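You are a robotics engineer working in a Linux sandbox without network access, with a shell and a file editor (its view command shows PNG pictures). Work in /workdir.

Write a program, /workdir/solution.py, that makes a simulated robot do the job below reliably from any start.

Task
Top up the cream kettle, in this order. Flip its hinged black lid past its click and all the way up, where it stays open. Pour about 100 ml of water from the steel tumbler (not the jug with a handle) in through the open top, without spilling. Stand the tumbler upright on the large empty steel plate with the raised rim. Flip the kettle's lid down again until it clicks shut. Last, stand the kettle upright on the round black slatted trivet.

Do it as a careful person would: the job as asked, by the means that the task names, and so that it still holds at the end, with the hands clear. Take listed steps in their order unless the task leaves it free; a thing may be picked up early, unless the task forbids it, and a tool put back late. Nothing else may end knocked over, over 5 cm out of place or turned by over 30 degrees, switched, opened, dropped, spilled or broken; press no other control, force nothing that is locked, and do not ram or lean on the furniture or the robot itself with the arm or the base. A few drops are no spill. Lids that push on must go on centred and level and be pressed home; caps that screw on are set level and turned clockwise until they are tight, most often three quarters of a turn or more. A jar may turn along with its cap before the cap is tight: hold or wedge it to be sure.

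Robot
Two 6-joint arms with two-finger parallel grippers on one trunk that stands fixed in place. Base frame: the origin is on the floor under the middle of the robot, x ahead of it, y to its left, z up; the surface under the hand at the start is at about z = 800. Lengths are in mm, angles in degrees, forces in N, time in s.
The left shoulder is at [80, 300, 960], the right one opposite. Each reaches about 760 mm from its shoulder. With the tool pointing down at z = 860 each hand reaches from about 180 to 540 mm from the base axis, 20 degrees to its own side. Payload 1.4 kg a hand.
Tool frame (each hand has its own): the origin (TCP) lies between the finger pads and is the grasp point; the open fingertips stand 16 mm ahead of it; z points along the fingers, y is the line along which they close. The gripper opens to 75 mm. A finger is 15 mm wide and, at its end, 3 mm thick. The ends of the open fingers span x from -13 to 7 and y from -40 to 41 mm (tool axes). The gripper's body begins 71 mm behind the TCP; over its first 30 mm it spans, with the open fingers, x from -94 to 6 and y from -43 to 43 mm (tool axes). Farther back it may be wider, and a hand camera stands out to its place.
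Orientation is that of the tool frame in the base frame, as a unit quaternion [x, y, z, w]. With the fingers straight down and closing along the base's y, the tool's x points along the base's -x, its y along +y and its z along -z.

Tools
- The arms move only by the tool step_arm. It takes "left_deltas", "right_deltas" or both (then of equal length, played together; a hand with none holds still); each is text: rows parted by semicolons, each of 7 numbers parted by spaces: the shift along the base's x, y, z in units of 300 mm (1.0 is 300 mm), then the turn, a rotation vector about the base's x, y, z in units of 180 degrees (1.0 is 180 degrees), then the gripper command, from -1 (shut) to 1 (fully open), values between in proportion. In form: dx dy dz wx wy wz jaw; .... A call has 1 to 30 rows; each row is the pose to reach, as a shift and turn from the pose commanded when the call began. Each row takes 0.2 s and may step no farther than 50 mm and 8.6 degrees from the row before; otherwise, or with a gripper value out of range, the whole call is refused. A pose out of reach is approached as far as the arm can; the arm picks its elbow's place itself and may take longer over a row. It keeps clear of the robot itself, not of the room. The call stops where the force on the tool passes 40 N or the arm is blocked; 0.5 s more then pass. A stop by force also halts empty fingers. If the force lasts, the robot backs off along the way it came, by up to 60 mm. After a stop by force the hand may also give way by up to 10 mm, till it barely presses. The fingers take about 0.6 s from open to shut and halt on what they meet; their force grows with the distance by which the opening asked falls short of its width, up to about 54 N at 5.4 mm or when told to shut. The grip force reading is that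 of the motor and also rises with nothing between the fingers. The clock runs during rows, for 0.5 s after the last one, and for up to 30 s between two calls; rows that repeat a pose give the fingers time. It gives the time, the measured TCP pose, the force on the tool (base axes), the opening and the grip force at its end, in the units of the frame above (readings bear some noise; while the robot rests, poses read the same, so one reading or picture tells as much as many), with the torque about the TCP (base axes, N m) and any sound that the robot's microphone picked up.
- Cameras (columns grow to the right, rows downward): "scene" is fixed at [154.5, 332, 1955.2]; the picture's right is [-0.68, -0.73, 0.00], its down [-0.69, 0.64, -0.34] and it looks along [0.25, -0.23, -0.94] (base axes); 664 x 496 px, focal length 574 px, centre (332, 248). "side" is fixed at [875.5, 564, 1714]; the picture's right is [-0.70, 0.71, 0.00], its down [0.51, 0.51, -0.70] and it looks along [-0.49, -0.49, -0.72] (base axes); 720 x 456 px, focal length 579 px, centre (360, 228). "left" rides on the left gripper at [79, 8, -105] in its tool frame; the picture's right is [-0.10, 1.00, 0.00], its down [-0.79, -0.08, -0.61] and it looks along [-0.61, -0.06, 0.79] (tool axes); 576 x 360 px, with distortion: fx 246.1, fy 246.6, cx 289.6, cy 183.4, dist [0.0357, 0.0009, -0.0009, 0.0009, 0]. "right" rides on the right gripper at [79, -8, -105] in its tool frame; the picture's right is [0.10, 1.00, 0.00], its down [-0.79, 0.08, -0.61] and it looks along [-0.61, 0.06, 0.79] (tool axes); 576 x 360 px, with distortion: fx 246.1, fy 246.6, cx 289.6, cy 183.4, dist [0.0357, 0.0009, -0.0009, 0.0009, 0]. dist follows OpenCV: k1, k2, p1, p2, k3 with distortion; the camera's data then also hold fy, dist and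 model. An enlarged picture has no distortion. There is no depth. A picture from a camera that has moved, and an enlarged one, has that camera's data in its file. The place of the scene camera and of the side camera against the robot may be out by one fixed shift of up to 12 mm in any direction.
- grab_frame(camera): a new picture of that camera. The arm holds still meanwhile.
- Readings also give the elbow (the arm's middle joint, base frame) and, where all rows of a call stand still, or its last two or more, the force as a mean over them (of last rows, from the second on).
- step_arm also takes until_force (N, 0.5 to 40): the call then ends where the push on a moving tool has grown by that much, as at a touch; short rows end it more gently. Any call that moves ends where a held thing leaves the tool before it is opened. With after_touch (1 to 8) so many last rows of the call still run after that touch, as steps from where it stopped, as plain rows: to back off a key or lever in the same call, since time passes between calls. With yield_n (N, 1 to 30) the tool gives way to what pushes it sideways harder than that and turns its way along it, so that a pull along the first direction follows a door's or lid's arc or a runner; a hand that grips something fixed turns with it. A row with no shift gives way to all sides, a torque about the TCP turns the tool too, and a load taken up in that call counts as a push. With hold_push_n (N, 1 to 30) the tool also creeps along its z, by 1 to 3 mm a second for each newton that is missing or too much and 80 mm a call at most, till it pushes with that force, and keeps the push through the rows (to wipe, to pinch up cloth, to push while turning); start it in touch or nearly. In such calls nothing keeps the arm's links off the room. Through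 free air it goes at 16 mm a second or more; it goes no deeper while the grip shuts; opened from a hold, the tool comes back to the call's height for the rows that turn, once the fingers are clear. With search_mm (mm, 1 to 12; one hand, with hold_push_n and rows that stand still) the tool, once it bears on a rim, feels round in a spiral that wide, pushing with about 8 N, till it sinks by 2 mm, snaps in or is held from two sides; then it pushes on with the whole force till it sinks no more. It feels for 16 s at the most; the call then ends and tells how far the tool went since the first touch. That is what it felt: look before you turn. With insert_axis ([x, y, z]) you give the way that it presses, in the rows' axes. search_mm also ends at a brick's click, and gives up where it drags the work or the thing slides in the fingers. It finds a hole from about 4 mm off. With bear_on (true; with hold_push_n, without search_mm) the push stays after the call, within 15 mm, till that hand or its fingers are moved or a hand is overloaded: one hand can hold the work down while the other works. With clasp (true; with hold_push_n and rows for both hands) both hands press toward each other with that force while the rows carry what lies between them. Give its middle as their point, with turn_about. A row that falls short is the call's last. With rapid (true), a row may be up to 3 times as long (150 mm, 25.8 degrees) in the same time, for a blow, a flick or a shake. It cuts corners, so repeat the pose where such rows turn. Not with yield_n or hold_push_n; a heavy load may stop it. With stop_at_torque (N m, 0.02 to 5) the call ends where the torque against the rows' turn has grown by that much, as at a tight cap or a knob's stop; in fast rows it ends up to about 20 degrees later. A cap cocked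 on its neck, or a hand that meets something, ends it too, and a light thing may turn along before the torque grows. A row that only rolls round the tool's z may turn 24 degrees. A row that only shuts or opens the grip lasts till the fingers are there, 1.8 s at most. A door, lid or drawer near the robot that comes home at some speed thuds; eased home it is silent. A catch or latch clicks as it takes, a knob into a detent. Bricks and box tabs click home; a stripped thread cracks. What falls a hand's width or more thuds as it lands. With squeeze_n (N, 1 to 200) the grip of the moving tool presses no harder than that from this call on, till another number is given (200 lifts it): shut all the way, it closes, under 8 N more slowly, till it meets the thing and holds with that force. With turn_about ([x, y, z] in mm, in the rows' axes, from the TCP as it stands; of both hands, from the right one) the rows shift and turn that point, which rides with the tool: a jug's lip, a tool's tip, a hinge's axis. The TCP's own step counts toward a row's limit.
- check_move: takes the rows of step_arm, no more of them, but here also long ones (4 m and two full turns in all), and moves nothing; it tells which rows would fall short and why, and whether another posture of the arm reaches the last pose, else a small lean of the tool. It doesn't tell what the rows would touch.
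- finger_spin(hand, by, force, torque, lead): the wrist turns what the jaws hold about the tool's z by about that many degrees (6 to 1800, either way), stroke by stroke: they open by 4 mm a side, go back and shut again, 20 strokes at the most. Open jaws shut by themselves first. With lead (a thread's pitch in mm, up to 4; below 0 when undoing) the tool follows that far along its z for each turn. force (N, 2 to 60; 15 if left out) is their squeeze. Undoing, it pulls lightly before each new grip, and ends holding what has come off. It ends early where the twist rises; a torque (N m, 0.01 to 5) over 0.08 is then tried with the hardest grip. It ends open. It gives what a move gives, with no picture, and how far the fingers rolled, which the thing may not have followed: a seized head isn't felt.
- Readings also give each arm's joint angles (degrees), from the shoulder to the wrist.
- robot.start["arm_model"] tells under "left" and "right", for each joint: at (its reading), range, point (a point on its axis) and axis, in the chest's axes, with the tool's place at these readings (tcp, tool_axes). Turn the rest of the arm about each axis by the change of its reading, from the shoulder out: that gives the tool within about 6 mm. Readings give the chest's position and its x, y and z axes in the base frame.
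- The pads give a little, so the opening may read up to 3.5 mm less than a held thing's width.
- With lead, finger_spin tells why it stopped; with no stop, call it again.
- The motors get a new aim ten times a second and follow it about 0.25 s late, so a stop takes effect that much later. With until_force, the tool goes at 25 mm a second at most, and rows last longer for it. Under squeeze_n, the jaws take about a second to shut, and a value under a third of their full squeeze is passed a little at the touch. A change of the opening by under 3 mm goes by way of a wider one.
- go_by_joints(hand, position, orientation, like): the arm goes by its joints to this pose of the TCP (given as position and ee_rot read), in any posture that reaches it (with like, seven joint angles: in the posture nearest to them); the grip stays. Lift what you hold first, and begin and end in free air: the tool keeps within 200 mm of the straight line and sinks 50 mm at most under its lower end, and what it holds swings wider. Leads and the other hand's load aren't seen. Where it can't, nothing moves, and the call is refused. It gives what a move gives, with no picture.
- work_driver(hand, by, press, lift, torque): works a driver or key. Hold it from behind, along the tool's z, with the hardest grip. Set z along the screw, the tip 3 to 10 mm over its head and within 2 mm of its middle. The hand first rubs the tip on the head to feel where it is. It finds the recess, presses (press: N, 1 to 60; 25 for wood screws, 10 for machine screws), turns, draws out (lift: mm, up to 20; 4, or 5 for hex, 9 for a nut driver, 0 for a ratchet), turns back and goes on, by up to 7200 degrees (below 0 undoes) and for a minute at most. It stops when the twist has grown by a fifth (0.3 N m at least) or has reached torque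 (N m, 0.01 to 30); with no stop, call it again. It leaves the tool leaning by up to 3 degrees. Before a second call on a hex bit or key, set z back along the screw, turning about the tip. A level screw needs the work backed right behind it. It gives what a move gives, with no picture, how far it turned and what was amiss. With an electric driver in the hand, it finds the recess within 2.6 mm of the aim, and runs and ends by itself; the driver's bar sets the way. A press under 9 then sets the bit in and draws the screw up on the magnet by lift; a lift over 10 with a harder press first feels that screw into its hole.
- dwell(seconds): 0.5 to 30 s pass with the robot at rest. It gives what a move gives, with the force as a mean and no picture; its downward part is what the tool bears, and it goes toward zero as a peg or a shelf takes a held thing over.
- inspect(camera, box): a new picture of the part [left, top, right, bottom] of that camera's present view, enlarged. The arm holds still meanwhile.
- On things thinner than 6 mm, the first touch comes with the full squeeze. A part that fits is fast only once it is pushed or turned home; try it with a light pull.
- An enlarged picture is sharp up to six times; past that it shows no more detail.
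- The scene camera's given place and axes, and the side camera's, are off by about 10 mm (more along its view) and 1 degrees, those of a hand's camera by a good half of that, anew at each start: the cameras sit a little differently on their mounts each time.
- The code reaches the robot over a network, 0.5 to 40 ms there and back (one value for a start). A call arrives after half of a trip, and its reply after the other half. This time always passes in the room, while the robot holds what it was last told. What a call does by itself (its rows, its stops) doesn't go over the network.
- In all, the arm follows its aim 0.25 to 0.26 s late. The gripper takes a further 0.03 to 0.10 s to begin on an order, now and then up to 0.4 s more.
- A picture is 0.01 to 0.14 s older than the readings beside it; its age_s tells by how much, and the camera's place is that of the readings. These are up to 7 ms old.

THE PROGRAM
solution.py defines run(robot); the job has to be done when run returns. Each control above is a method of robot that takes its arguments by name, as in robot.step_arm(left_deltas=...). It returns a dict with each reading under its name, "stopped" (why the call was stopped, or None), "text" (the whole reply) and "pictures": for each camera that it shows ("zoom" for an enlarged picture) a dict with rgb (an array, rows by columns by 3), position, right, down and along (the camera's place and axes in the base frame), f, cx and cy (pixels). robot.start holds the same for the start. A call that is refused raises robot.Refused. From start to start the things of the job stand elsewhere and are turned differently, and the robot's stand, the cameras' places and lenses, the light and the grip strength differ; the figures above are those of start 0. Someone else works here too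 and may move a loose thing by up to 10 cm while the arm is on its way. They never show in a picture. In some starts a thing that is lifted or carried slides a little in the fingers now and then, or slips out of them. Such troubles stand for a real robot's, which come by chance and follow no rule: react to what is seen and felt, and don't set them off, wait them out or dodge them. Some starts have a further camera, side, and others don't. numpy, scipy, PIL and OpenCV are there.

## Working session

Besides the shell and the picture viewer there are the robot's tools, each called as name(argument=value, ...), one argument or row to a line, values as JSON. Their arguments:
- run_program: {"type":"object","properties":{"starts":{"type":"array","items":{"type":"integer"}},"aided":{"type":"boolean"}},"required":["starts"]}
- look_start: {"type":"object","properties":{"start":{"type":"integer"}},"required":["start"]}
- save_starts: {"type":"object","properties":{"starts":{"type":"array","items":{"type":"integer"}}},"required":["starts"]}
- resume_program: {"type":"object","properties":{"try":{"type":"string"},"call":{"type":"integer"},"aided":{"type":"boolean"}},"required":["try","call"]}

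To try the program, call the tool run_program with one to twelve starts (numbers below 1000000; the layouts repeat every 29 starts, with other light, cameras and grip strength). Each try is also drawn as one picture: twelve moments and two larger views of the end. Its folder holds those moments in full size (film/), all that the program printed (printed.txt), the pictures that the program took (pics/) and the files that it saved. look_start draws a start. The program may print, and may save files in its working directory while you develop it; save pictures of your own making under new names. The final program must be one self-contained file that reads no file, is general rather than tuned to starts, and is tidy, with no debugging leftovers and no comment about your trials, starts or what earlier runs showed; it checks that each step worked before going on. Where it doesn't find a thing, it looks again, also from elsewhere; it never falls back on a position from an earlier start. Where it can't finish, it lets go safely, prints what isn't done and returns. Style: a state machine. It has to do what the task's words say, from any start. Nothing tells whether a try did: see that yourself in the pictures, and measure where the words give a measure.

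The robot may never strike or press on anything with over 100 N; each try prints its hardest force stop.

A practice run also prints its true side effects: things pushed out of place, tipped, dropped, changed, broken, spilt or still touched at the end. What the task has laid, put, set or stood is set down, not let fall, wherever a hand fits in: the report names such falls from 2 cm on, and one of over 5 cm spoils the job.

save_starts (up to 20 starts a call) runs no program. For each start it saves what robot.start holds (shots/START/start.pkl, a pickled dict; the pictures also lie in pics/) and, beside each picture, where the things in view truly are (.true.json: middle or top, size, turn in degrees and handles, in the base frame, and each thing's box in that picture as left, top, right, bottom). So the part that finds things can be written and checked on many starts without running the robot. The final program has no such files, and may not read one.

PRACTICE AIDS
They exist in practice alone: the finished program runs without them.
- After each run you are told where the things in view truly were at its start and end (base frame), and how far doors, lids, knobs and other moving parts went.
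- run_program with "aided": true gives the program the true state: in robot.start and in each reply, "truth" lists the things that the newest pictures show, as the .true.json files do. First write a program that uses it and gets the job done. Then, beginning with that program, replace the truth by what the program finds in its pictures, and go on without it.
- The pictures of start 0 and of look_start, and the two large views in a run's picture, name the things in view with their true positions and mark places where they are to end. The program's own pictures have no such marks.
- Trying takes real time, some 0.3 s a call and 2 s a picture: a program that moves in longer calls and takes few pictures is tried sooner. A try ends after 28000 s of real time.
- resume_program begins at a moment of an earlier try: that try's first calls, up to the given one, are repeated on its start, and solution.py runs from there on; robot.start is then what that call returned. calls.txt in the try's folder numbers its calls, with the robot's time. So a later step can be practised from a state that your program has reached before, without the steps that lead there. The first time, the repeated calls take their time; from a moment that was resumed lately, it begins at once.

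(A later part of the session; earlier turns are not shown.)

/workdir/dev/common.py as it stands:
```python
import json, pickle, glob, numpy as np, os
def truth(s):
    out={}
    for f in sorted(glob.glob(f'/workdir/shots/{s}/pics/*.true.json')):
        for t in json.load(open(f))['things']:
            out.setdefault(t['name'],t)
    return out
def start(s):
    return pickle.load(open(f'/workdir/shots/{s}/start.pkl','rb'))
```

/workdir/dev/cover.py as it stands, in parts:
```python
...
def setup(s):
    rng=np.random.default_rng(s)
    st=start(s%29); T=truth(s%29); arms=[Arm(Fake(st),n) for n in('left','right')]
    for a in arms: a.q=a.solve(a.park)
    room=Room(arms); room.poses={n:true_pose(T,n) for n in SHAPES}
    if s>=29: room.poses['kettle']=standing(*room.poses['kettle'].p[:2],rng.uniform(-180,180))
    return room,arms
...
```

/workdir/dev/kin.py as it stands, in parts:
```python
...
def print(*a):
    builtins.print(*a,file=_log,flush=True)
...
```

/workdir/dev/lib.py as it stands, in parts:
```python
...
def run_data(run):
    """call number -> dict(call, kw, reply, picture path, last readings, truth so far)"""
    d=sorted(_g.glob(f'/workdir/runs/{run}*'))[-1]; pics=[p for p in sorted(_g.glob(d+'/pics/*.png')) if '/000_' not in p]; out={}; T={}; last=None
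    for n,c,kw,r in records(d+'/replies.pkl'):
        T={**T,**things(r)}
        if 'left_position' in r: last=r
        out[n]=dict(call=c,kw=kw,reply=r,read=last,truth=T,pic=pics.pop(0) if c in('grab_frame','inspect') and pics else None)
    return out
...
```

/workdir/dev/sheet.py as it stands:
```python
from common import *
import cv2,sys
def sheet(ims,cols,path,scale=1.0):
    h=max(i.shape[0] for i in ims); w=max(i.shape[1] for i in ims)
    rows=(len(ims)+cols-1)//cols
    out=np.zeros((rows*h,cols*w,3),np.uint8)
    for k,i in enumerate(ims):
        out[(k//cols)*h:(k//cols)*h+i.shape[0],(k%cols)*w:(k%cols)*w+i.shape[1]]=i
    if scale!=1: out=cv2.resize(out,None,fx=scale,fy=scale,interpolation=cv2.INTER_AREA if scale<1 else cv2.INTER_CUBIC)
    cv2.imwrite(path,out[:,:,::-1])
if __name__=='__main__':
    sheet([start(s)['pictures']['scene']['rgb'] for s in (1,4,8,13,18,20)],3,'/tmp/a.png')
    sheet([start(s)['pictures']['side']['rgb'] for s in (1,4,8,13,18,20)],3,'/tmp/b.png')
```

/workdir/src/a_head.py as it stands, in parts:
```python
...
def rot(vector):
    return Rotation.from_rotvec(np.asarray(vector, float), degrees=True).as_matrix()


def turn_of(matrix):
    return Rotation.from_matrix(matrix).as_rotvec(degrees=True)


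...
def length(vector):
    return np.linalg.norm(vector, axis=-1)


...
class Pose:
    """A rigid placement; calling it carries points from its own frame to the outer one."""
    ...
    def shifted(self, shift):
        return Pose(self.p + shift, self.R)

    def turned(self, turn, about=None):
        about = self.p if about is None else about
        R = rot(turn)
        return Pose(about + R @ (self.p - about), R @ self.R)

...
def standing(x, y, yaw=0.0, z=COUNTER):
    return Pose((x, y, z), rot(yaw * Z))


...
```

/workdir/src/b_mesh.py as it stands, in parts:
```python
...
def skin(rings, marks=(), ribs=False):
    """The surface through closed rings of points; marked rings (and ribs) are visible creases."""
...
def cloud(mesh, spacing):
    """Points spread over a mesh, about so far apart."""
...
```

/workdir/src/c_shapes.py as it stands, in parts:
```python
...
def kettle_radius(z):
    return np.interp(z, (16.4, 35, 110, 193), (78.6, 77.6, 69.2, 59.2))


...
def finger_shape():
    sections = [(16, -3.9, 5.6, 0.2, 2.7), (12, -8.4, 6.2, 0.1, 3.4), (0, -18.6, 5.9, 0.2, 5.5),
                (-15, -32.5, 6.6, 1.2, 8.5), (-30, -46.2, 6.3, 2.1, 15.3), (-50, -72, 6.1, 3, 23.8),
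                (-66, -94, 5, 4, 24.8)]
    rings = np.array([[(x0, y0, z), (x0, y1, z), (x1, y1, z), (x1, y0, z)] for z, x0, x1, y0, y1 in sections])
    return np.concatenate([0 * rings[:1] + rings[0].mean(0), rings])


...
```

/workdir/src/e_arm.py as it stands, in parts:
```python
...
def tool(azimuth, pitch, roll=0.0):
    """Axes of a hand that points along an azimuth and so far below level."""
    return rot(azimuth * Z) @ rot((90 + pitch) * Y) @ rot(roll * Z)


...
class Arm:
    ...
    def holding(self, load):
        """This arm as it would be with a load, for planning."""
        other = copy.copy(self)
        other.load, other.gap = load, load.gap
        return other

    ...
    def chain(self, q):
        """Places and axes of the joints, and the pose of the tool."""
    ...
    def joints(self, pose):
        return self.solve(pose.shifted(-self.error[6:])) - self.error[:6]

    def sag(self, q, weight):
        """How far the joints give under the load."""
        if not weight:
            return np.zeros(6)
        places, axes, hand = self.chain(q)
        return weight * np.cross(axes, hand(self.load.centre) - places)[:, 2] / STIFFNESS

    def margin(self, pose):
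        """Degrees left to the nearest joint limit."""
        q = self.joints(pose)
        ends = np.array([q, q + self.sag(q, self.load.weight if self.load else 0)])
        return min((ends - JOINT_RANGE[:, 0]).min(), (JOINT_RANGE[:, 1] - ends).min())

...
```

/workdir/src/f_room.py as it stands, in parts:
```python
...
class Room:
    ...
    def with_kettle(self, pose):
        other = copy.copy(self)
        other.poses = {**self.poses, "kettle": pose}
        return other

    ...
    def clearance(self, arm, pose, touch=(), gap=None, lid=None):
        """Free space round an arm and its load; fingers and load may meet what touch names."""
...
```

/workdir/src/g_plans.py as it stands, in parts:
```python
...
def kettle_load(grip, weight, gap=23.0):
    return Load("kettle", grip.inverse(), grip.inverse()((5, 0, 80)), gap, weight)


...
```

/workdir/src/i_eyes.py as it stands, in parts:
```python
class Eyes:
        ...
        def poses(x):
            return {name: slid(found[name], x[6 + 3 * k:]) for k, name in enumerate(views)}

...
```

```bash
cd /workdir && cat dev/prelude.py dev/lib.py dev/build.sh dev/show.py dev/cover.py dev/ed.py; cat /tmp/x.py; ls; ls runs 2>/dev/null | tail
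```

```text
import pickle as _pickle, time as _time
np.set_printoptions(precision=1, suppress=True, linewidth=200)
_LOG = open("log.txt", "w")
_STATE = dict(n=0, truth={}, time=0, rec=[])
_NAMES = {"tumbler": "steel tumbler", "plate": "rimmed steel plate"}
def note(*a):
    print(f"[{_STATE['n']} {_STATE['time']:.0f}s]", *[round(float(x), 2) if isinstance(x, (float, np.floating)) else x for x in a], file=_LOG, flush=True)
def note_move(arm, r):
    extra = {k: v for k, v in r.items() if k.split('_', 1)[-1] not in ('position', 'ee_rot', 'force', 'mean force', 'torque', 'finger_gap', 'gripper_force', 'joint angles', 'elbow') and not k.startswith('chest') and 'joints allow' not in k and k not in ('text', 'truth', 'pictures', 'time') and v is not None}
    p = arm.pose
    note("   mv", arm.name[0], p.p, "e", p.p - arm.aim.p, turn_of(p.R @ arm.aim.R.T), "F", np.array(r[arm.name + "_force"]), "gap", arm.gap, "w", arm.load.weight if arm.load else "", *(["!!", extra] if extra else []))
    w = arm.load.weight if arm.load else 0
    _pickle.dump((arm.name, arm.solve(arm.command), arm.q, arm.joints(arm.aim), arm.lean, arm.sag(arm.q, 1.0) if arm.load else np.zeros(6), w), open("moves.pkl", "ab"))
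def _true(name):
    T = _STATE["truth"]
    if _NAMES.get(name, name) not in T: return None
    t = T[_NAMES.get(name, name)]
    if name == "kettle" and "kettle lid" in T:
        l = T["kettle lid"]; yaw = t["yaw"]
        c = np.mean([np.array(p) - q * heading(yaw) for p, q in ((l["pivot"], 60.7), (t["handles"][0], 124.2), (t["centre"], 30.2))], 0)
        return np.array([c[0], c[1], t["foot_top_z"][0], yaw, t["tilt"], l["now"]])
    return np.array([*t["centre"][:2], t["foot_top_z"][0], t["yaw"], t["tilt"]])
def note_pose(tag, name, pose, *a):
    note(tag, name, np.array([*pose.p, pose.yaw, pose.tilt]), *a, "TRUE", _true(name))
class _Robot:
    def __init__(s, r):
        s._r = r; s.start = r.start; s.Refused = r.Refused; s._keep("start", {}, r.start)
    def _keep(s, n, kw, r):
        if r.get("truth"):
            t = r["truth"]; _STATE["truth"].update({x["name"]: x for x in (t["things"] if isinstance(t, dict) else t)})
        _STATE["time"] = r.get("time", _STATE["time"])
        _pickle.dump((_STATE["n"], n, kw, {k: v for k, v in r.items() if k != "pictures"}), open("replies.pkl", "ab"))
    def __getattr__(s, n):
        def f(**kw):
            _STATE["n"] += 1; r = getattr(s._r, n)(**kw); s._keep(n, kw, r); return r
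        return f
def note_fit(tag, terms):
    for k, (v, m, c) in enumerate(terms):
        im = (255 * (v.rgb / 255.) ** 0.7).astype(np.uint8)
        for u, w in Outline(v, m, 1000, c).uv: im[int(round(w)), int(round(u))] = (0, 255, 0)
        cv2.imwrite(f"f{_STATE['n']:03d}_{tag}{k}.png", im[:, :, ::-1])
_run = run
def run(robot):
    t = _time.process_time()
    try: _run(_Robot(robot))
    finally: note("END cpu", _time.process_time() - t)
import glob as _g, json, sys, time, os, pickle
for _f in sorted(_g.glob('/workdir/src/[a-y]_*.py')):
    exec(compile(open(_f).read(),_f,'exec'))
from common import truth, start
from sheet import sheet
np.set_printoptions(precision=1,suppress=True,linewidth=170)
def load(path):
    p=json.load(open(path.replace('.png','.json'))); p['rgb']=cv2.imread(path)[:,:,::-1]; return View(p)
def true_kettle(T):
    l=T['kettle lid']; k=T['kettle']
    P=[l['pivot'],k['handles'][0],k['centre']]; Q=[(60.7,0),(124.2,0),(30.2,0)]
    if abs(l['now'])<0.1: P+=[l['centre'],l['handles'][0]]; Q+=[(2.2,0),(-13.8,0)]
    yaw=np.degrees(np.arctan2(-l['axis'][0],l['axis'][1])); yaw+=0.5*wrap(k['yaw']-yaw)
    c=np.mean([np.array(p)-q[0]*heading(yaw) for p,q in zip(P,Q)],0)
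    return standing(c[0],c[1],yaw,k['foot_top_z'][0])
def true_pose(T,n):
    if n=='kettle': return true_kettle(T)
    t=T[{'tumbler':'steel tumbler','plate':'rimmed steel plate'}.get(n,n)]
    return standing(*t['centre'][:2],t['yaw'],t['foot_top_z'][0])
def draw(view,meshes,k=1,cover=None,count=900,gain=1.0):
    im=cv2.resize(view.rgb,None,fx=k,fy=k,interpolation=cv2.INTER_CUBIC)
    if gain!=1: im=(255*(im/255.)**(1/gain)).astype(np.uint8)
    for m in meshes if isinstance(meshes,(list,tuple)) else [meshes]:
        for u,v in (Outline(view,m,count,cover).uv+0.5)*k-0.5:
            im[int(round(v)),int(round(u))]=(0,255,0)
    return im
def nudge(pose,x): return Pose(pose.p+x[:3],rot(x[3:6])@pose.R)
def shift_align(view,mesh,px=150,blur=2.5):
    o=Outline(view,mesh,300); F=view.edge_field(blur)
    g=np.arange(-px,px+1,2.); D=np.stack(np.meshgrid(g,g),-1).reshape(-1,2)
    sc=o.agreement(F,o.uv[None]+D[:,None]); d=D[sc.argmax()]
    c=o.uv.mean(0); r=lambda uv: unit(view.pose.R@np.append((uv-view.centre)/view.f,1))
    return np.degrees(np.cross(r(c+d),r(c))),sc.max()
def data(s,tag=''): return [d for d in pickle.load(open(f'/workdir/runs/008_start{s}/data.pkl','rb')) if tag in d['tag']]
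class Fake:
    def __init__(s,st): s.start=st
def note_move(*a): pass
def note(*a):
    if os.environ.get('V'): print(*a)
def note_fit(*a): pass
def note_pose(*a): pass
def records(path):
    out=[]; f=open(path,'rb')
    while True:
        try: out.append(pickle.load(f))
        except EOFError: return out
def things(r):
    t=r.get('truth') or []; return {x['name']:x for x in (t['things'] if isinstance(t,dict) else t)}
def run_data(run):
    """call number -> dict(call, kw, reply, picture path, last readings, truth so far)"""
    d=sorted(_g.glob(f'/workdir/runs/{run}*'))[-1]; pics=[p for p in sorted(_g.glob(d+'/pics/*.png')) if '/000_' not in p]; out={}; T={}; last=None
    for n,c,kw,r in records(d+'/replies.pkl'):
        T={**T,**things(r)}
        if 'left_position' in r: last=r
        out[n]=dict(call=c,kw=kw,reply=r,read=last,truth=T,pic=pics.pop(0) if c in('grab_frame','inspect') and pics else None)
    return out
def read_pose(r,h): return Pose(r[h+'_position'],Rotation.from_quat(r[h+'_ee_rot']).as_matrix())
#!/bin/bash
# build.sh          : practice build with logging
# build.sh final    : the tidy program
# build.sh FILE     : practice build with FILE's run()
cd /workdir
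if [ "$1" = final ]; then cat src/*.py | grep -v '#D$' > solution.py
else cat src/*.py $1 dev/prelude.py > solution.py; fi
python3 -m py_compile solution.py && rm -rf __pycache__ && wc -l solution.py
import sys,glob,cv2
from sheet import sheet
# show.py RUN cols scale pattern...
run=sorted(glob.glob(f'/workdir/runs/{sys.argv[1]}'))
fs=[f for r in run for p in sys.argv[4:] for f in sorted(glob.glob(f'{r}/{p}'))]
print(*[f.split('/')[-1] for f in fs])
sheet([cv2.imread(f)[:,:,::-1] for f in fs],int(sys.argv[2]),'/tmp/a.png',float(sys.argv[3]))
from lib import *
def setup(s):
    rng=np.random.default_rng(s)
    st=start(s%29); T=truth(s%29); arms=[Arm(Fake(st),n) for n in('left','right')]
    for a in arms: a.q=a.solve(a.park)
    room=Room(arms); room.poses={n:true_pose(T,n) for n in SHAPES}
    if s>=29: room.poses['kettle']=standing(*room.poses['kettle'].p[:2],rng.uniform(-180,180))
    return room,arms
if __name__=='__main__':
  for s in map(int,sys.argv[1:]):
    room,arms=setup(s); K=room.poses['kettle']; t0=time.time()
    print(s,K.p[:2],' '.join('%d:%.0f'%(y,work_cost(room,standing(*K.p[:2],y),arms[0])) for y in range(-160,80,15)).replace('inf','-'),'%.0fs'%(time.time()-t0))
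def sub(f,*pairs):
    p='/workdir/src/'+f; s=open(p).read()
    for a,b in zip(pairs[::2],pairs[1::2]):
        assert s.count(a)==1,(f,a,s.count(a)); s=s.replace(a,b)
    open(p,'w').write(s)
def cut(f,a,b,new):
    p='/workdir/src/'+f; s=open(p).read(); i=s.index(a); j=s.index(b,i+1) if b else len(s)
    open(p,'w').write(s[:i]+new+s[j:])
def run(robot):
    job=Job(robot); L,R=job.arms; room=job.room; eyes=job.eyes
    L.offsets=L.error=np.r_[1.4,.6,.4,.4,2.4,.3,0,0,0]; R.error=np.r_[-1.5,2.5,-1.9,4.4,0,1.3,0,0,0]
    R.mount=(R.reading.inverse()@eyes.frames['right'].pose).nudged(np.r_[-10.8,-.7,4.2,0,-.1,0]); eyes.scene=eyes.scene.nudged(np.r_[-7.6,4.3,-23.3,.3,.9,-.4])
    room.poses=dict(kettle=standing(520.9,18.2,-90.3),tumbler=standing(542,171),plate=standing(450,414),trivet=standing(480,-210,90)); room.lid=0
    def reach(near,g,gap):
        R.jaw=gap; job.travel(R,near); eyes.sight(R,'kettle'); R.creep(near,g)
    def rep(tag): note_pose(tag,'kettle',R.pose@R.load.pose,'lag',length(R.command.p-R.reading.p),length(turn_of(R.command.R@R.reading.R.T)),R.solve(R.command)-R.q)
    def trial(az,pitch,depth,z,ups):
        K=room.poses['kettle']; grip=Pose(123.5*X+z*Z,rot(-3.5*Y))@Pose(depth*heading(az),tool(az,pitch)); g=K@grip; note('TRIAL',az,pitch,depth,z,R.margin(g),R.margin(drawn_back(g)))
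        reach(drawn_back(g),g,48); note_pose('at','kettle',K); R.set_jaw(0); note_pose('grip','kettle',K)
        R.load=kettle_load(grip,0,R.gap)
        try:
            for w,h in ups:
                R.follow([g.shifted(h*Z)],45,weight=w,touching=True); rep('up')
            R.read(robot.dwell(seconds=5)); rep('later')
            try: eyes.see_load(R)
            except Trouble: pass
            for w,h in ((7,0),(0,0)): R.follow([g.shifted(h*Z)],45,weight=w,touching=True); rep('down')
        except Trouble as e: note(e)
        R.load=None; R.follow([g],30); R.set_jaw(48); R.follow([drawn_back(g)],70)
        t=_true('kettle'); room.poses['kettle']=standing(t[0],t[1],t[3]); eyes.check('kettle')
    room.poses['kettle']=standing(526.2,14.1,-42)
    trial(108,12,10,115,[(14,45),(14,45)])
_E=Eyes.__init__
def _init(s,robot,room):
    robot.start['pictures']={c:robot.grab_frame(camera=c)['pictures'][c] for c in('scene','side','right')}; _E(s,robot,room)
Eyes.__init__=_init
dev
pics
runs
shots
solution.py
src
start0
011_start24
012_start24
013_start24
014_start24
015_start24
016_start24
017_start24
018_start24
019_start24
020_start24
```

View /workdir/start0/pics/000_side.png

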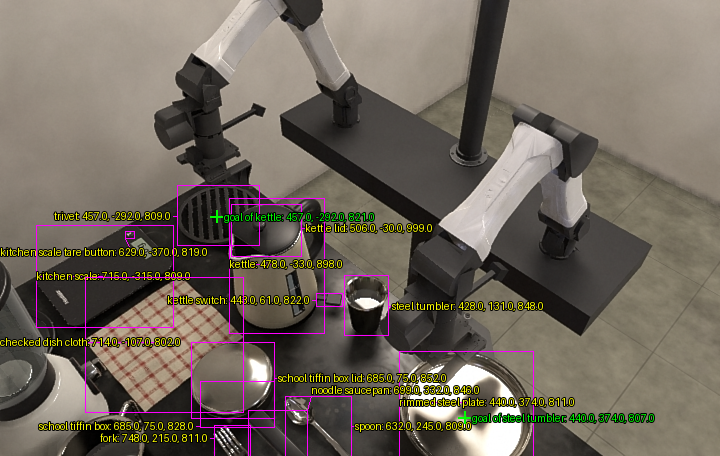

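```bash
cd /workdir && for r in 016 017 018 019 020; do echo == $r; grep -E "TRIAL|up kettle|later|blocked|stopped" runs/${r}_start24/log.txt | cut -c1-230; done
```

```text
== 016
[3 55s] TRIAL 100 12 10 115 32.64 28.92
[10 68s]    mv r [ 522.6 -110.4  914.7] e [ -7.5  -6.8 -25.3] [-1.6  4.7 -0.7] F [-3.2 -2.  -1.2] gap 21.4 w 10 !! {'stopped': 'stopped in row 13 (right hand): the arm was blocked; the commanded pose is now the measured one', 'sto
== 017
[3 55s] TRIAL 100 12 10 115 32.64 28.92
[10 66s] up kettle [521.4  12.4 797.4 -89.9   1.8] lag 41.65 8.73 [ 0.  -1.8 -1.4 -3.8 -0.2  3.5] TRUE [523.3  18.  797.  -91.    2.   -0. ]
[11 68s] up kettle [522.2  13.9 800.8 -90.    1.1] lag 78.98 15.62 [ 0.1 -3.3 -2.4 -7.7 -0.2  4.8] TRUE [525.2  17.  796.  -92.    3.   -0. ]
[12 70s]    mv r [ 529.1 -106.   915.3] e [-1.1 -2.4 -9.7] [-2.1  0.7  0.5] F [ 0.4  0.6 -1. ] gap 21.4 w 8 !! {'stopped': 'stopped in row 5 (right hand): the arm was blocked; the commanded pose is now the measured one', 'stops so
[12 70s] the right arm was stopped: stopped in row 5 (right hand): the arm was blocked; the commanded pose is now the measured one
[16 75s] TRIAL 125 12 14 115 32.33 27.74
[23 85s] up kettle [519.   16.6 798.2 -89.5   1.3] lag 39.4 6.39 [ 0.2 -2.  -1.1 -3.4  0.2  3.3] TRUE [520.7  17.7 797.  -90.    2.   -0. ]
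[24 86s] up kettle [520.   19.  801.7 -90.1   0.8] lag 73.8 11.97 [-0.1 -3.4 -2.2 -6.9 -0.9  4.2] TRUE [521.3  17.4 797.  -90.    3.   -0. ]
[25 88s]    mv r [528.8 -97.8 916.9] e [-0.  -1.5 -8.1] [-1.   0.4 -0.4] F [-0.2 -0.3 -1.8] gap 21.1 w 8 !! {'stopped': 'stopped in row 5 (right hand): the arm was blocked; the commanded pose is now the measured one', 'stops so fa
[25 88s] the right arm was stopped: stopped in row 5 (right hand): the arm was blocked; the commanded pose is now the measured one
[29 93s] TRIAL 165 12 32 120 24.97 17.87
[36 104s] up kettle [518.3  16.6 800.8 -89.7   0.9] lag 26.55 3.49 [ 0.  -1.7 -1.1 -1.9 -1.1  1.6] TRUE [528.   17.9 798.  -94.    2.   -0. ]
[37 105s] up kettle [519.1  17.2 802.9 -89.7   0.9] lag 48.82 7.72 [-0.  -3.1 -1.5 -4.5 -2.5  2.1] TRUE [528.3  18.5 798.  -94.    2.   -0. ]
[38 107s] up kettle [520.   17.  805.2 -90.2   0.5] lag 64.82 11.08 [-0.1 -4.  -2.2 -5.7 -3.9  1.7] TRUE [530.6  18.4 798.  -95.    3.   -0. ]
[39 108s] up kettle [519.   16.6 809.  -90.4   0.4] lag 73.17 12.96 [-0.1 -4.3 -2.6 -6.7 -4.6  1.7] TRUE [531.8  17.6 799.  -96.    3.   -0. ]
[40 110s] up kettle [519.3  18.9 824.6 -90.2   0.5] lag 75.48 13.74 [-0.2 -4.3 -2.9 -7.  -4.8  1.4] TRUE [535.   15.3 796.  -98.    7.   -0. ]
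[41 111s] up kettle [518.5  18.6 840.1 -90.3   0.1] lag 75.89 14.12 [-0.1 -4.2 -3.  -7.1 -4.7  1. ] TRUE [534.9  11.2 795.  -99.   12.   -0. ]
[42 116s] later kettle [518.4  18.5 840.2 -90.3   0.1] lag 75.81 14.12 [-0.1 -4.2 -3.  -7.1 -4.7  1.1] TRUE [534.9  11.2 795.  -99.   12.   -0. ]
== 018
[3 55s] TRIAL 100 12 10 115 34.15 29.82
[10 66s] up kettle [523.4  14.3 801.  -90.1   1.3] lag 62.82 13.07 [ 0.  -2.5 -1.8 -6.6 -0.3  4.4] TRUE [521.9  19.  800.  -91.    0.   -0. ]
[11 68s]    mv r [ 530.8 -104.   915.7] e [ 0.7 -0.4 -4.2] [-1.7  0.2  0.6] F [-1.   0.5 -0.9] gap 22.4 w 6 !! {'stopped': 'stopped in row 4 (right hand): the arm was blocked; the commanded pose is now the measured one', 'stops so
[11 68s] the right arm was stopped: stopped in row 4 (right hand): the arm was blocked; the commanded pose is now the measured one
[22 84s]    mv r [ 522.2   35.6 1041.3] e [12.4 14.2 12. ] [  3.   -2.4 -33.5] F [-2.8 -2.7 -3. ] gap 0.0 w  !! {'stopped': 'stopped in row 7 (right hand): the held thing left the tool; the commanded pose is now the measured one',
== 019
[14 76s] TRIAL 108 12 10 115 36.28 30.37
[21 88s] up kettle [526.2  14.5 801.3 -41.6   0.6] lag 40.53 4.02 [-0.1 -2.2 -1.6 -2.3 -1.4  3.9] TRUE [527.   15.6 799.  -42.    1.   -0. ]
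[22 89s] up kettle [526.5  15.2 803.3 -42.1   0.2] lag 58.75 5.97 [-0.1 -3.3 -2.2 -2.9 -2.4  4.7] TRUE [528.  16. 799. -42.   1.  -0.]
[23 91s] up kettle [526.2  15.3 805.2 -42.5   0.7] lag 71.99 7.42 [-0.1 -4.3 -2.4 -3.3 -3.1  5.1] TRUE [528.7  16.3 798.  -42.    2.   -0. ]
[24 92s] up kettle [523.4  14.6 808.1 -42.9   1.8] lag 85.15 9.34 [-0.1 -4.9 -2.9 -4.4 -3.9  5.5] TRUE [528.6  16.6 797.  -43.    3.   -0. ]
[25 94s]    mv r [621.2 -64.4 917.2] e [ -0.8  -5.  -27.6] [-2.7  2.2 -1.7] F [-0.7 -1.  -2.6] gap 21.8 w 10 !! {'stopped': 'stopped in row 4 (right hand): the arm was blocked; the commanded pose is now the measured one', 'stops s
[25 94s] the right arm was stopped: stopped in row 4 (right hand): the arm was blocked; the commanded pose is now the measured one
== 020
[3 76s] TRIAL 108 12 10 115 36.49 30.63
[10 90s]    mv r [620.6 -53.7 968.5] e [-1.5  5.7  8.7] [ 2.1  2.6 -0.5] F [-0.6 -1.5 -0.4] gap 20.4 w 14 !! {'stopped': 'stopped in row 17 (right hand): the arm was blocked; the commanded pose is now the measured one', 'stops so 
[10 90s] the right arm was stopped: stopped in row 17 (right hand): the arm was blocked; the commanded pose is now the measured one
```

```bash
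cd /workdir && sed -n '/TRIAL/,$p' runs/020_start24/log.txt | cut -c1-250; sed -n '/TRIAL 165/,$p' runs/017_start24/log.txt | grep mv | cut -c1-200; cd dev; python3 -c "
from lib import *
d=run_data('020'); print(d[10]['reply']['text'][:1800])
print(d[10]['truth']['kettle'])
"
```

```text
[3 76s] TRIAL 108 12 10 115 36.49 30.63
[4 80s]    mv r [ 594.  -121.6  925.6] e [-0.9 -3.2  0.8] [-0.5  0.1 -0.5] F [-5.8  0.   0.2] gap 47.6 w 
[5 80s] sight right kettle [-2.7 -1.6  0. ] [53.5]
[6 82s]    mv r [607.1 -95.1 922.6] e [ 1.3 -0.3  1.8] [ 0.1 -0.4  0.3] F [ 1.2 -0.3 -0.3] gap 47.6 w 
[7 83s]    mv r [614.7 -74.5 917.4] e [-0.5 -0.3  0.1] [ 0.   0.  -0.1] F [-6.4 -1.   0.5] gap 47.6 w 
[8 84s]    mv r [621.1 -58.7 916.3] e [-1.   0.7  1.5] [-0.2  0.   0.2] F [-5.7 -1.7  0.6] gap 47.6 w 
[8 84s] at kettle [526.2  14.1 800.  -42.    0. ] TRUE [525.4  15.3 800.  -42.    0.   -0. ]
[9 86s]    mv r [621.6 -58.8 913.4] e [-0.4  0.6 -1.4] [-0.5 -1.1  0.7] F [-7.1 -2.3 -0.3] gap 22.8 w 
[9 86s] grip kettle [526.2  14.1 800.  -42.    0. ] TRUE [529.   17.3 798.  -42.    2.   -0. ]
[10 90s]    mv r [620.6 -53.7 968.5] e [-1.5  5.7  8.7] [ 2.1  2.6 -0.5] F [-0.6 -1.5 -0.4] gap 20.4 w 14 !! {'stopped': 'stopped in row 17 (right hand): the arm was blocked; the commanded pose is now the measured one', 'stops so far': 1, 'stopped in
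[10 90s] the right arm was stopped: stopped in row 17 (right hand): the arm was blocked; the commanded pose is now the measured one
[11 93s]    mv r [628.7 -68.2 953.9] e [ 6.6 -8.8 39.1] [ 3.  -2.8  0.4] F [-1.5 -3.7  7.1] gap 20.4 w  !! {'stops so far': 1}
[12 95s]    mv r [624.7 -68.9 918.6] e [ 2.6 -9.5  3.8] [ 0.5 -0.4 -0.4] F [ 0.7 -2.8 -0.4] gap 48.3 w  !! {'stops so far': 1}
[13 96s]    mv r [ 594.1 -108.7  920. ] e [-0.7  9.7 -4.8] [-0.2  0.2  0.2] F [ 6.4  1.6 -1.4] gap 48.3 w  !! {'stops so far': 1}
[14 96s] measure kettle [549.7 -14.4 800.  -64.3   0. ] sup 0.82 share 1.0 TRUE [548.2 -13.6 800.  -64.    0.   -0. ]
[14 96s] END cpu 0.62
[30 96s]    mv r [ 508.1 -139.   938.1] e [ 0.5 -0.   8.1] [ 0.3 -0.9 -0.2] F [-4.4  1.   0.9] gap 50.0 w  !! {'stops so far': 2}
[32 98s]    mv r [ 513.9 -115.6  927.4] e [-0.6 -1.6  1.4] [ 0.5 -0.5  0.4] F [-3.1 -0.7  1.3] gap 50.0 w  !! {'stops so far': 2}
[33 99s]    mv r [520.3 -92.  920.9] e [-0.1 -0.  -1.6] [0.1 0.2 0.1] F [-3.9 -1.7 -0.1] gap 50.0 w  !! {'stops so far': 2}
[34 101s]    mv r [524.2 -77.4 919.6] e [-0.4 -1.1 -0.4] [-0.   0.2  0.1] F [-4.4 -2.1  0.6] gap 50.0 w  !! {'stops so far': 2}
[35 102s]    mv r [524.9 -75.9 919.4] e [ 0.3  0.3 -0.6] [-0.2 -0.7  0.4] F [-3.8 -1.9  0.1] gap 20.1 w  !! {'stops so far': 2}
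[36 104s]    mv r [525.2 -75.5 921.3] e [ 0.5  0.7 -1.7] [-0.2 -0.9  0.4] F [-0.8 -1.7 -5. ] gap 20.1 w 3 !! {'stops so far': 2}
[37 105s]    mv r [526.2 -74.7 923.4] e [ 1.6  1.5 -2.6] [-0.3 -0.8  0.5] F [ 0.   0.1 -8.6] gap 20.1 w 6 !! {'stops so far': 2}
[38 107s]    mv r [527.1 -75.  925.7] e [ 2.5  1.2 -4.3] [-0.3 -0.4 -0.1] F [  3.    0.8 -11.7] gap 20.1 w 8 !! {'stops so far': 2}
[39 108s]    mv r [526.6 -75.2 929.7] e [ 2.   1.  -5.3] [-0.4  0.  -0.3] F [ -3.5  -0.5 -11.4] gap 20.1 w 9 !! {'stops so far': 2}
[40 110s]    mv r [526.3 -73.7 944.7] e [ 1.7  2.5 -0.3] [-0.  -0.5 -0. ] F [  2.8   0.6 -15.1] gap 19.7 w 10 !! {'stops so far': 2}
[41 111s]    mv r [526.2 -74.3 959.9] e [ 1.6  2.  -0.1] [ 0.1 -0.1 -0.1] F [  0.6   0.4 -12.6] gap 19.7 w 10 !! {'stops so far': 2}
[43 118s]    mv r [528.4 -71.5 952.3] e [ 3.8  4.7 22.3] [ 1.4 -3.1  0.7] F [-1.6 -1.4 -2.9] gap 19.7 w 9 !! {'stops so far': 2}
[44 120s]    mv r [528.4 -72.3 947.8] e [ 3.8  3.9 27.8] [ 2.3 -3.8  1.7] F [-0.4 -1.6  0.6] gap 19.7 w 6 !! {'stops so far': 2}
[45 122s]    mv r [527.7 -73.7 945.2] e [ 3.1  2.5 25.2] [ 2.1 -3.8  1.7] F [-1.4 -2.2  2. ] gap 19.7 w 3 !! {'stops so far': 2}
[46 123s]    mv r [523.7 -77.8 919.4] e [-0.9 -1.5 -0.6] [ 0.2 -0.6  0.7] F [-1.3 -2.3 -0.3] gap 19.4 w 0 !! {'stops so far': 2}
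[47 125s]    mv r [524.  -77.7 919.6] e [-0.7 -1.4 -0.4] [ 0.1 -0.5  0.7] F [-3.3 -2.9 -1.2] gap 19.4 w  !! {'stops so far': 2}
[48 126s]    mv r [524.1 -75.3 917. ] e [-0.6  0.9 -3. ] [-0.5  1.3 -0.6] F [ 0.3 -0.7  0.2] gap 50.7 w  !! {'stops so far': 2}
[49 128s]    mv r [ 510.1 -136.2  926.1] e [ 2.5  2.8 -3.9] [-0.3  0.6 -0.5] F [ 6.6  1.8 -3.5] gap 50.7 w  !! {'stops so far': 2}
time: 90.3
left_position: [244.9, 303.6, 1084.3]
left_ee_rot: [0.0, 0.9, 0.015, 0.435]
left_force: [-0.5, -0.1, -0.2]
left_torque: [-0.05, -0.04, -0.01]
left_finger_gap: 75.1
left_gripper_force: 0.0
left_joint angles: [1.0, -50.9, 0.0, 120.5, 58.8, 92.3, -0.1]
left_elbow: [-125.0, 303.1, 1127.0]
right_position: [612.8, -41.1, 993.1]
right_ee_rot: [-0.446, 0.617, 0.328, 0.559]
right_force: [-0.6, -1.5, -0.4]
right_torque: [0.1, -0.12, 0.11]
right_finger_gap: 20.4
right_gripper_force: 54.0
right_joint angles: [13.5, 39.9, 0.0, 82.5, -17.4, 38.1, -17.3]
right_elbow: [243.9, -256.0, 1163.0]
right joints allow a turn about the tool's z of: [130.0, -100.0]
chest position: [0.1, 0.1, 960.0]
chest axes: [[1.0, 0.0, 0.0], [0.0, 1.0, 0.0], [0.0, 0.0, 1.0]]
stops so far: 1
stopped in row 17 (right hand): the arm was blocked; the commanded pose is now the measured one
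{'name': 'kettle', 'centre': [566.0, -6.0, 931.0], 'size': [219.0, 156.0, 196.0], 'yaw': -63.0, 'tilt': 30, 'foot_top_z': [782.0, 1081.0], 'handles': [[610.0, -78.0, 974.0]]}
```

```bash
cd /workdir/dev && cat > /tmp/t.py <<'E'
from cover import *
room,(L,R)=setup(24)
room.poses={'kettle':room.poses['kettle']}
def grip_T(theta,phi,ztip=135):
    # tool in the handle's plane, straight edge toward the body, tip at the wall
    Rr=tool(180,90-theta)@rot(180*Z) if False else tool(180,90-theta)
    return Rr
print(tool(180,90)[:,0],tool(180,45)[:,0],tool(0,90)[:,0])
E
PYTHONPATH=. python3 /tmp/t.py
```

```text
Traceback (most recent call last):
  File "/tmp/t.py", line 1, in <module>
    from cover import *
  File "/workdir/dev/cover.py", line 1, in <module>
    from lib import *
  File "/workdir/dev/lib.py", line 3, in <module>
    exec(compile(open(_f).read(),_f,'exec'))
    ~~~~^^^^^^^^^^^^^^^^^^^^^^^^^^^^^^^^^^^^
  File "/workdir/src/a_head.py", line 13, in <module>
    import cv2
ModuleNotFoundError: No module named 'cv2'
```

```bash
cd /workdir/dev && echo $PYTHONPATH; cat > /workdir/dev/py <<'E'
#!/bin/bash
PYTHONPATH=/workdir/dev:$PYTHONPATH exec python3 "$@"
E
chmod +x py
cat > /tmp/t.py <<'E'
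from cover import *
room,(L,R)=setup(24)
room.poses={'kettle':room.poses['kettle']}
def grip_T(pitch,phi,ztip=135):
    Rr=tool(180,pitch)
    tip=np.array([kettle_radius(ztip)+1,0,ztip])
    g=Pose(tip-Rr@np.array([5.6,0,16]),Rr)
    # bar direction where the fingers cross it
    slope=np.interp(pitch,(10,30,60,90),(90,75,40,5))
    axis=np.array([np.cos(np.radians(slope)),0,-np.sin(np.radians(slope))])
    at=np.array([np.interp(pitch,(10,30,60,90),(122,120,110,90)),0,np.interp(pitch,(10,30,60,90),(130,150,170,180))])
    return g.turned(phi*axis,at)
for D in (450,500,560,610):
    res=[]
    for yaw,pitch,phi in product(range(-180,180,15),(97,85,70,55,40,25,10),range(-60,61,15)):
        K=standing(*(R.base+D*X)[:2],yaw); g=grip_T(pitch,phi); P=K@g
        if R.margin(P)<3: continue
        a=R.holding(kettle_load(g,12))
        if min(a.margin(P),a.margin(P.shifted(35*Z)))<3: continue
        q=a.joints(P); s=a.sag(q,12); o=a.chain(q+s)[2]
        c=room.with_kettle(K).clearance(R,P,['kettle','lid'],45)
        if c<0: continue
        lp,la=length(o.p-P.p),length(turn_of(o.R@P.R.T))
        res.append((round(length(s),1),round(lp),round(la),yaw,pitch,phi,round(c),s))
    res.sort(key=lambda r:r[0]); print('D',D,len(res))
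    for r in res[:9]: print('  ',*r)
E
./py /tmp/t.py
```

```text
D 450 310
   4.9 39 8 -150 85 0 2 [-0.  -3.7 -2.4 -2.  -1.   0. ]
   4.9 39 8 150 85 0 2 [ 0.  -3.7 -2.4 -2.   1.  -0. ]
   5.0 39 9 -180 85 0 2 [ 0.  -3.7 -2.5 -2.4 -0.   0. ]
   5.0 39 8 -165 85 0 2 [-0.  -3.7 -2.5 -2.3 -0.5 -0. ]
   5.0 39 8 165 85 0 2 [ 0.  -3.7 -2.5 -2.3  0.5  0. ]
   7.1 48 10 -120 70 0 15 [-0.  -3.6 -2.5 -2.5 -5.  -0. ]
   7.1 48 10 120 70 0 15 [ 0.  -3.6 -2.5 -2.5  5.   0. ]
   7.3 52 10 -90 70 15 7 [-0.  -3.6 -2.4 -2.2 -5.4  0.6]
   7.3 52 10 90 70 -15 7 [ 0.  -3.6 -2.4 -2.2  5.4 -0.6]
D 500 289
   7.7 58 12 -135 70 0 15 [-0.  -4.1 -2.7 -4.4 -4.2  0. ]
   7.7 58 12 135 70 0 15 [ 0.  -4.1 -2.7 -4.4  4.2  0. ]
   8.0 64 12 -105 70 15 7 [-0.  -4.1 -2.7 -4.3 -4.7  0.6]
   8.0 64 12 105 70 -15 7 [ 0.  -4.1 -2.7 -4.3  4.7 -0.6]
   8.1 59 13 -165 70 -15 7 [-0.  -4.1 -2.8 -5.2 -3.9 -0.6]
   8.1 59 13 165 70 15 7 [ 0.  -4.1 -2.8 -5.2  3.9  0.6]
   8.2 64 13 -150 70 0 15 [-0.  -4.1 -2.9 -5.8 -3.   0. ]
   8.2 64 13 150 70 0 15 [ 0.  -4.1 -2.9 -5.8  3.  -0. ]
   8.6 68 14 -165 70 0 15 [-0.  -4.1 -3.  -6.8 -1.6 -0. ]
D 560 255
   9.0 72 15 -180 70 -15 7 [ 0.  -4.6 -3.  -6.7 -2.4 -0.6]
   9.0 74 15 -180 70 0 15 [ 0.  -4.6 -3.  -7.1 -0.   0. ]
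   9.0 72 15 -180 70 15 7 [-0.  -4.6 -3.  -6.7  2.4  0.6]
   9.3 80 15 -135 70 15 7 [-0.  -4.6 -3.  -7.1 -2.3  0.6]
   9.3 80 15 135 70 -15 7 [ 0.  -4.6 -3.  -7.1  2.3 -0.6]
   9.4 78 15 -165 70 15 7 [-0.  -4.6 -3.1 -7.5  0.8  0.6]
   9.4 78 15 165 70 -15 7 [ 0.  -4.6 -3.1 -7.5 -0.8 -0.6]
   9.5 81 15 -150 70 15 7 [-0.  -4.6 -3.1 -7.7 -0.8  0.6]
   9.5 81 15 150 70 -15 7 [ 0.  -4.6 -3.1 -7.7  0.8 -0.6]
D 610 214
   11.0 85 10 -90 10 45 14 [-0.  -4.7 -2.8 -5.  -5.9  5.6]
   11.0 85 10 90 10 -45 14 [ 0.  -4.7 -2.8 -5.   5.9 -5.6]
   11.5 87 13 -105 10 30 15 [-0.  -4.7 -2.9 -6.8 -6.3  4. ]
   11.5 87 13 105 10 -30 15 [ 0.  -4.7 -2.9 -6.8  6.3 -4. ]
   12.1 96 19 -165 55 -15 19 [-0.  -5.  -3.3 -9.4 -4.5 -1. ]
   12.1 98 11 -90 10 60 11 [-0.  -4.8 -3.  -7.4 -3.6  6.9]
   12.1 98 11 90 10 -60 11 [ 0.  -4.8 -3.  -7.4  3.6 -6.9]
   12.1 96 19 165 55 15 19 [ 0.  -5.  -3.3 -9.4  4.5  1. ]
   12.3 104 18 -135 55 15 19 [-0.  -5.  -3.4 -9.6 -4.6  1. ]
```

```bash
cd /workdir/dev && cat > /tmp/t.py <<'E'
from cover import *
room,(L,R)=setup(24)
room.poses={'kettle':room.poses['kettle']}
FP=np.vstack([(cloud(skin(finger_shape()),4)+11*Y)*(1,s,1) for s in(1,-1)])
def wall_gap(g):
    p=g(FP); r=np.hypot(p[:,0],p[:,1]); d=np.where(p[:,2]<203,r-kettle_radius(p[:,2]),99); return d.min(),p[d.argmin()]
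def grip_T(pitch,phi,roll,ztip=135):
    Rr=tool(180,pitch,roll)
    tip=np.array([kettle_radius(ztip)+1,0,ztip])
    g=Pose(tip-Rr@np.array([5.6 if roll else -3.9,0,16]),Rr)
    mid=pitch-20 if roll else pitch+20
    slope=np.interp(mid,(10,30,60,90),(90,75,40,5))
    axis=np.array([np.cos(np.radians(slope)),0,-np.sin(np.radians(slope))])
    at=np.array([np.interp(mid,(10,30,60,90),(122,120,105,85)),0,np.interp(mid,(10,30,60,90),(140,160,176,180))])
    return g.turned(phi*axis,at)
for D in (450,500,560,610):
  for roll,pitches in ((0,(40,30,20,10,0)),(180,(97,85,70,55,40,25))):
    res=[]
    for yaw,pitch,phi in product(range(-180,1,15),pitches,range(-60,61,15)):
        K=standing(*(R.base+D*X)[:2],yaw); g=grip_T(pitch,phi,roll); P=K@g
        if R.margin(P)<3: continue
        a=R.holding(kettle_load(g,12))
        if min(a.margin(P),a.margin(P.shifted(35*Z)))<3: continue
        q=a.joints(P); s=a.sag(q,12); o=a.chain(q+s)[2]
        c=room.with_kettle(K).clearance(R,P,['kettle','lid'],45)
        if c<0: continue
        lp,la=length(o.p-P.p),length(turn_of(o.R@P.R.T))
        res.append((round(length(s),1),round(lp),round(la),'yaw',yaw,'pitch',pitch,'phi',phi,'c',round(c),round(wall_gap(g)[0]),s))
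    res.sort(key=lambda r:r[0]); print('D',D,'roll',roll,len(res))
    for r in res[:4]: print('  ',*r)
E
./py /tmp/t.py
```

```text
D 450 roll 0 160
   7.2 42 6 yaw -105 pitch 0 phi 30 c 17 3 [-0.  -3.1 -1.8 -4.7  1.3  3.8]
   7.7 43 10 yaw -120 pitch 0 phi 15 c 17 -1 [-0.  -3.1 -1.9 -6.5  0.4  2. ]
   7.7 42 4 yaw -90 pitch 0 phi 45 c 17 13 [-0.  -3.2 -1.7 -3.3  2.4  5.4]
   8.2 44 3 yaw -75 pitch 10 phi 60 c 15 26 [-0.  -3.3 -1.9 -2.7 -2.1  6.4]
D 450 roll 180 90
   7.5 49 8 yaw -60 pitch 97 phi 15 c 5 -1 [-0.  -3.6 -2.   0.9 -5.9  1.7]
   7.8 52 9 yaw -75 pitch 97 phi 15 c 5 -1 [-0.  -3.6 -2.2 -0.7 -6.2  1.7]
   8.1 56 11 yaw -90 pitch 97 phi 15 c 5 -1 [-0.  -3.6 -2.5 -2.3 -6.2  1.7]
   8.3 55 8 yaw -45 pitch 97 phi 30 c 4 -3 [-0.  -3.6 -2.1  0.4 -6.4  3.3]
D 500 roll 0 169
   8.1 54 8 yaw -105 pitch 0 phi 30 c 17 3 [-0.  -3.6 -2.1 -5.7  1.   3.8]
   8.3 54 5 yaw -90 pitch 0 phi 45 c 17 13 [-0.  -3.7 -2.  -4.1  2.   5.4]
   8.6 55 4 yaw -75 pitch 10 phi 60 c 15 26 [-0.  -3.8 -2.2 -3.3 -1.8  6.4]
   8.9 56 12 yaw -120 pitch 0 phi 15 c 17 -1 [-0.  -3.6 -2.3 -7.6  0.3  2. ]
D 500 roll 180 61
   8.3 62 11 yaw -90 pitch 97 phi 15 c 5 -1 [-0.  -4.1 -2.4 -2.5 -6.2  1.7]
   8.6 65 12 yaw -105 pitch 97 phi 15 c 5 -1 [-0.  -4.1 -2.7 -4.  -5.7  1.7]
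   8.9 67 10 yaw -60 pitch 97 phi 30 c 4 -3 [-0.  -4.  -2.4 -1.8 -6.6  3.3]
   9.5 74 12 yaw -75 pitch 97 phi 30 c 4 -3 [-0.  -4.  -2.7 -3.9 -6.4  3.3]
D 560 roll 0 178
   8.9 64 6 yaw -75 pitch 0 phi 45 c 17 13 [-0.  -4.3 -2.1 -0.9  5.1  5.4]
   8.9 63 4 yaw -60 pitch 10 phi 60 c 15 26 [-0.  -4.4 -2.2 -0.5 -3.7  6.4]
   9.0 69 7 yaw -90 pitch 0 phi 45 c 17 13 [-0.  -4.2 -2.4 -5.   1.7  5.4]
   9.2 69 10 yaw -105 pitch 0 phi 30 c 17 3 [-0.  -4.2 -2.5 -6.7  0.8  3.8]
D 560 roll 180 29
   10.4 89 15 yaw -90 pitch 97 phi 30 c 4 -3 [-0.  -4.6 -2.9 -6.  -5.7  3.3]
   10.9 94 17 yaw -105 pitch 97 phi 30 c 4 -3 [-0.  -4.6 -3.1 -7.5 -4.6  3.3]
   11.5 101 16 yaw -75 pitch 97 phi 45 c 1 -6 [-0.  -4.6 -3.  -6.9 -5.7  4.7]
   11.5 93 12 yaw -60 pitch 85 phi 60 c 0 -3 [-0.  -4.5 -2.7 -4.6 -6.9  6. ]
D 610 roll 0 176
   7.5 69 10 yaw -105 pitch 0 phi 15 c 17 -1 [-0.  -4.6 -2.6 -4.8  0.7  2. ]
   7.6 71 7 yaw -90 pitch 0 phi 30 c 17 3 [-0.  -4.7 -2.5 -3.   2.4  3.8]
   8.7 70 14 yaw -120 pitch 0 phi 0 c 17 1 [-0.  -4.6 -2.7 -6.8  0.  -0. ]
   9.6 82 8 yaw -90 pitch 0 phi 45 c 17 13 [-0.  -4.7 -2.6 -5.6  1.5  5.4]
D 610 roll 180 10
   12.7 119 19 yaw -90 pitch 97 phi 45 c 1 -6 [-0.  -5.  -3.3 -9.  -4.6  4.7]
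   12.8 116 16 yaw -75 pitch 85 phi 60 c 0 -3 [-0.  -5.  -3.1 -7.7 -6.   6. ]
   15.3 93 22 yaw -165 pitch 55 phi -45 c 13 14 [ -0.   -4.8  -3.1  -7.2 -11.2  -4.9]
   16.6 88 23 yaw -165 pitch 25 phi -60 c 17 25 [ -0.   -4.7  -2.8  -5.3 -13.4  -6.3]
```

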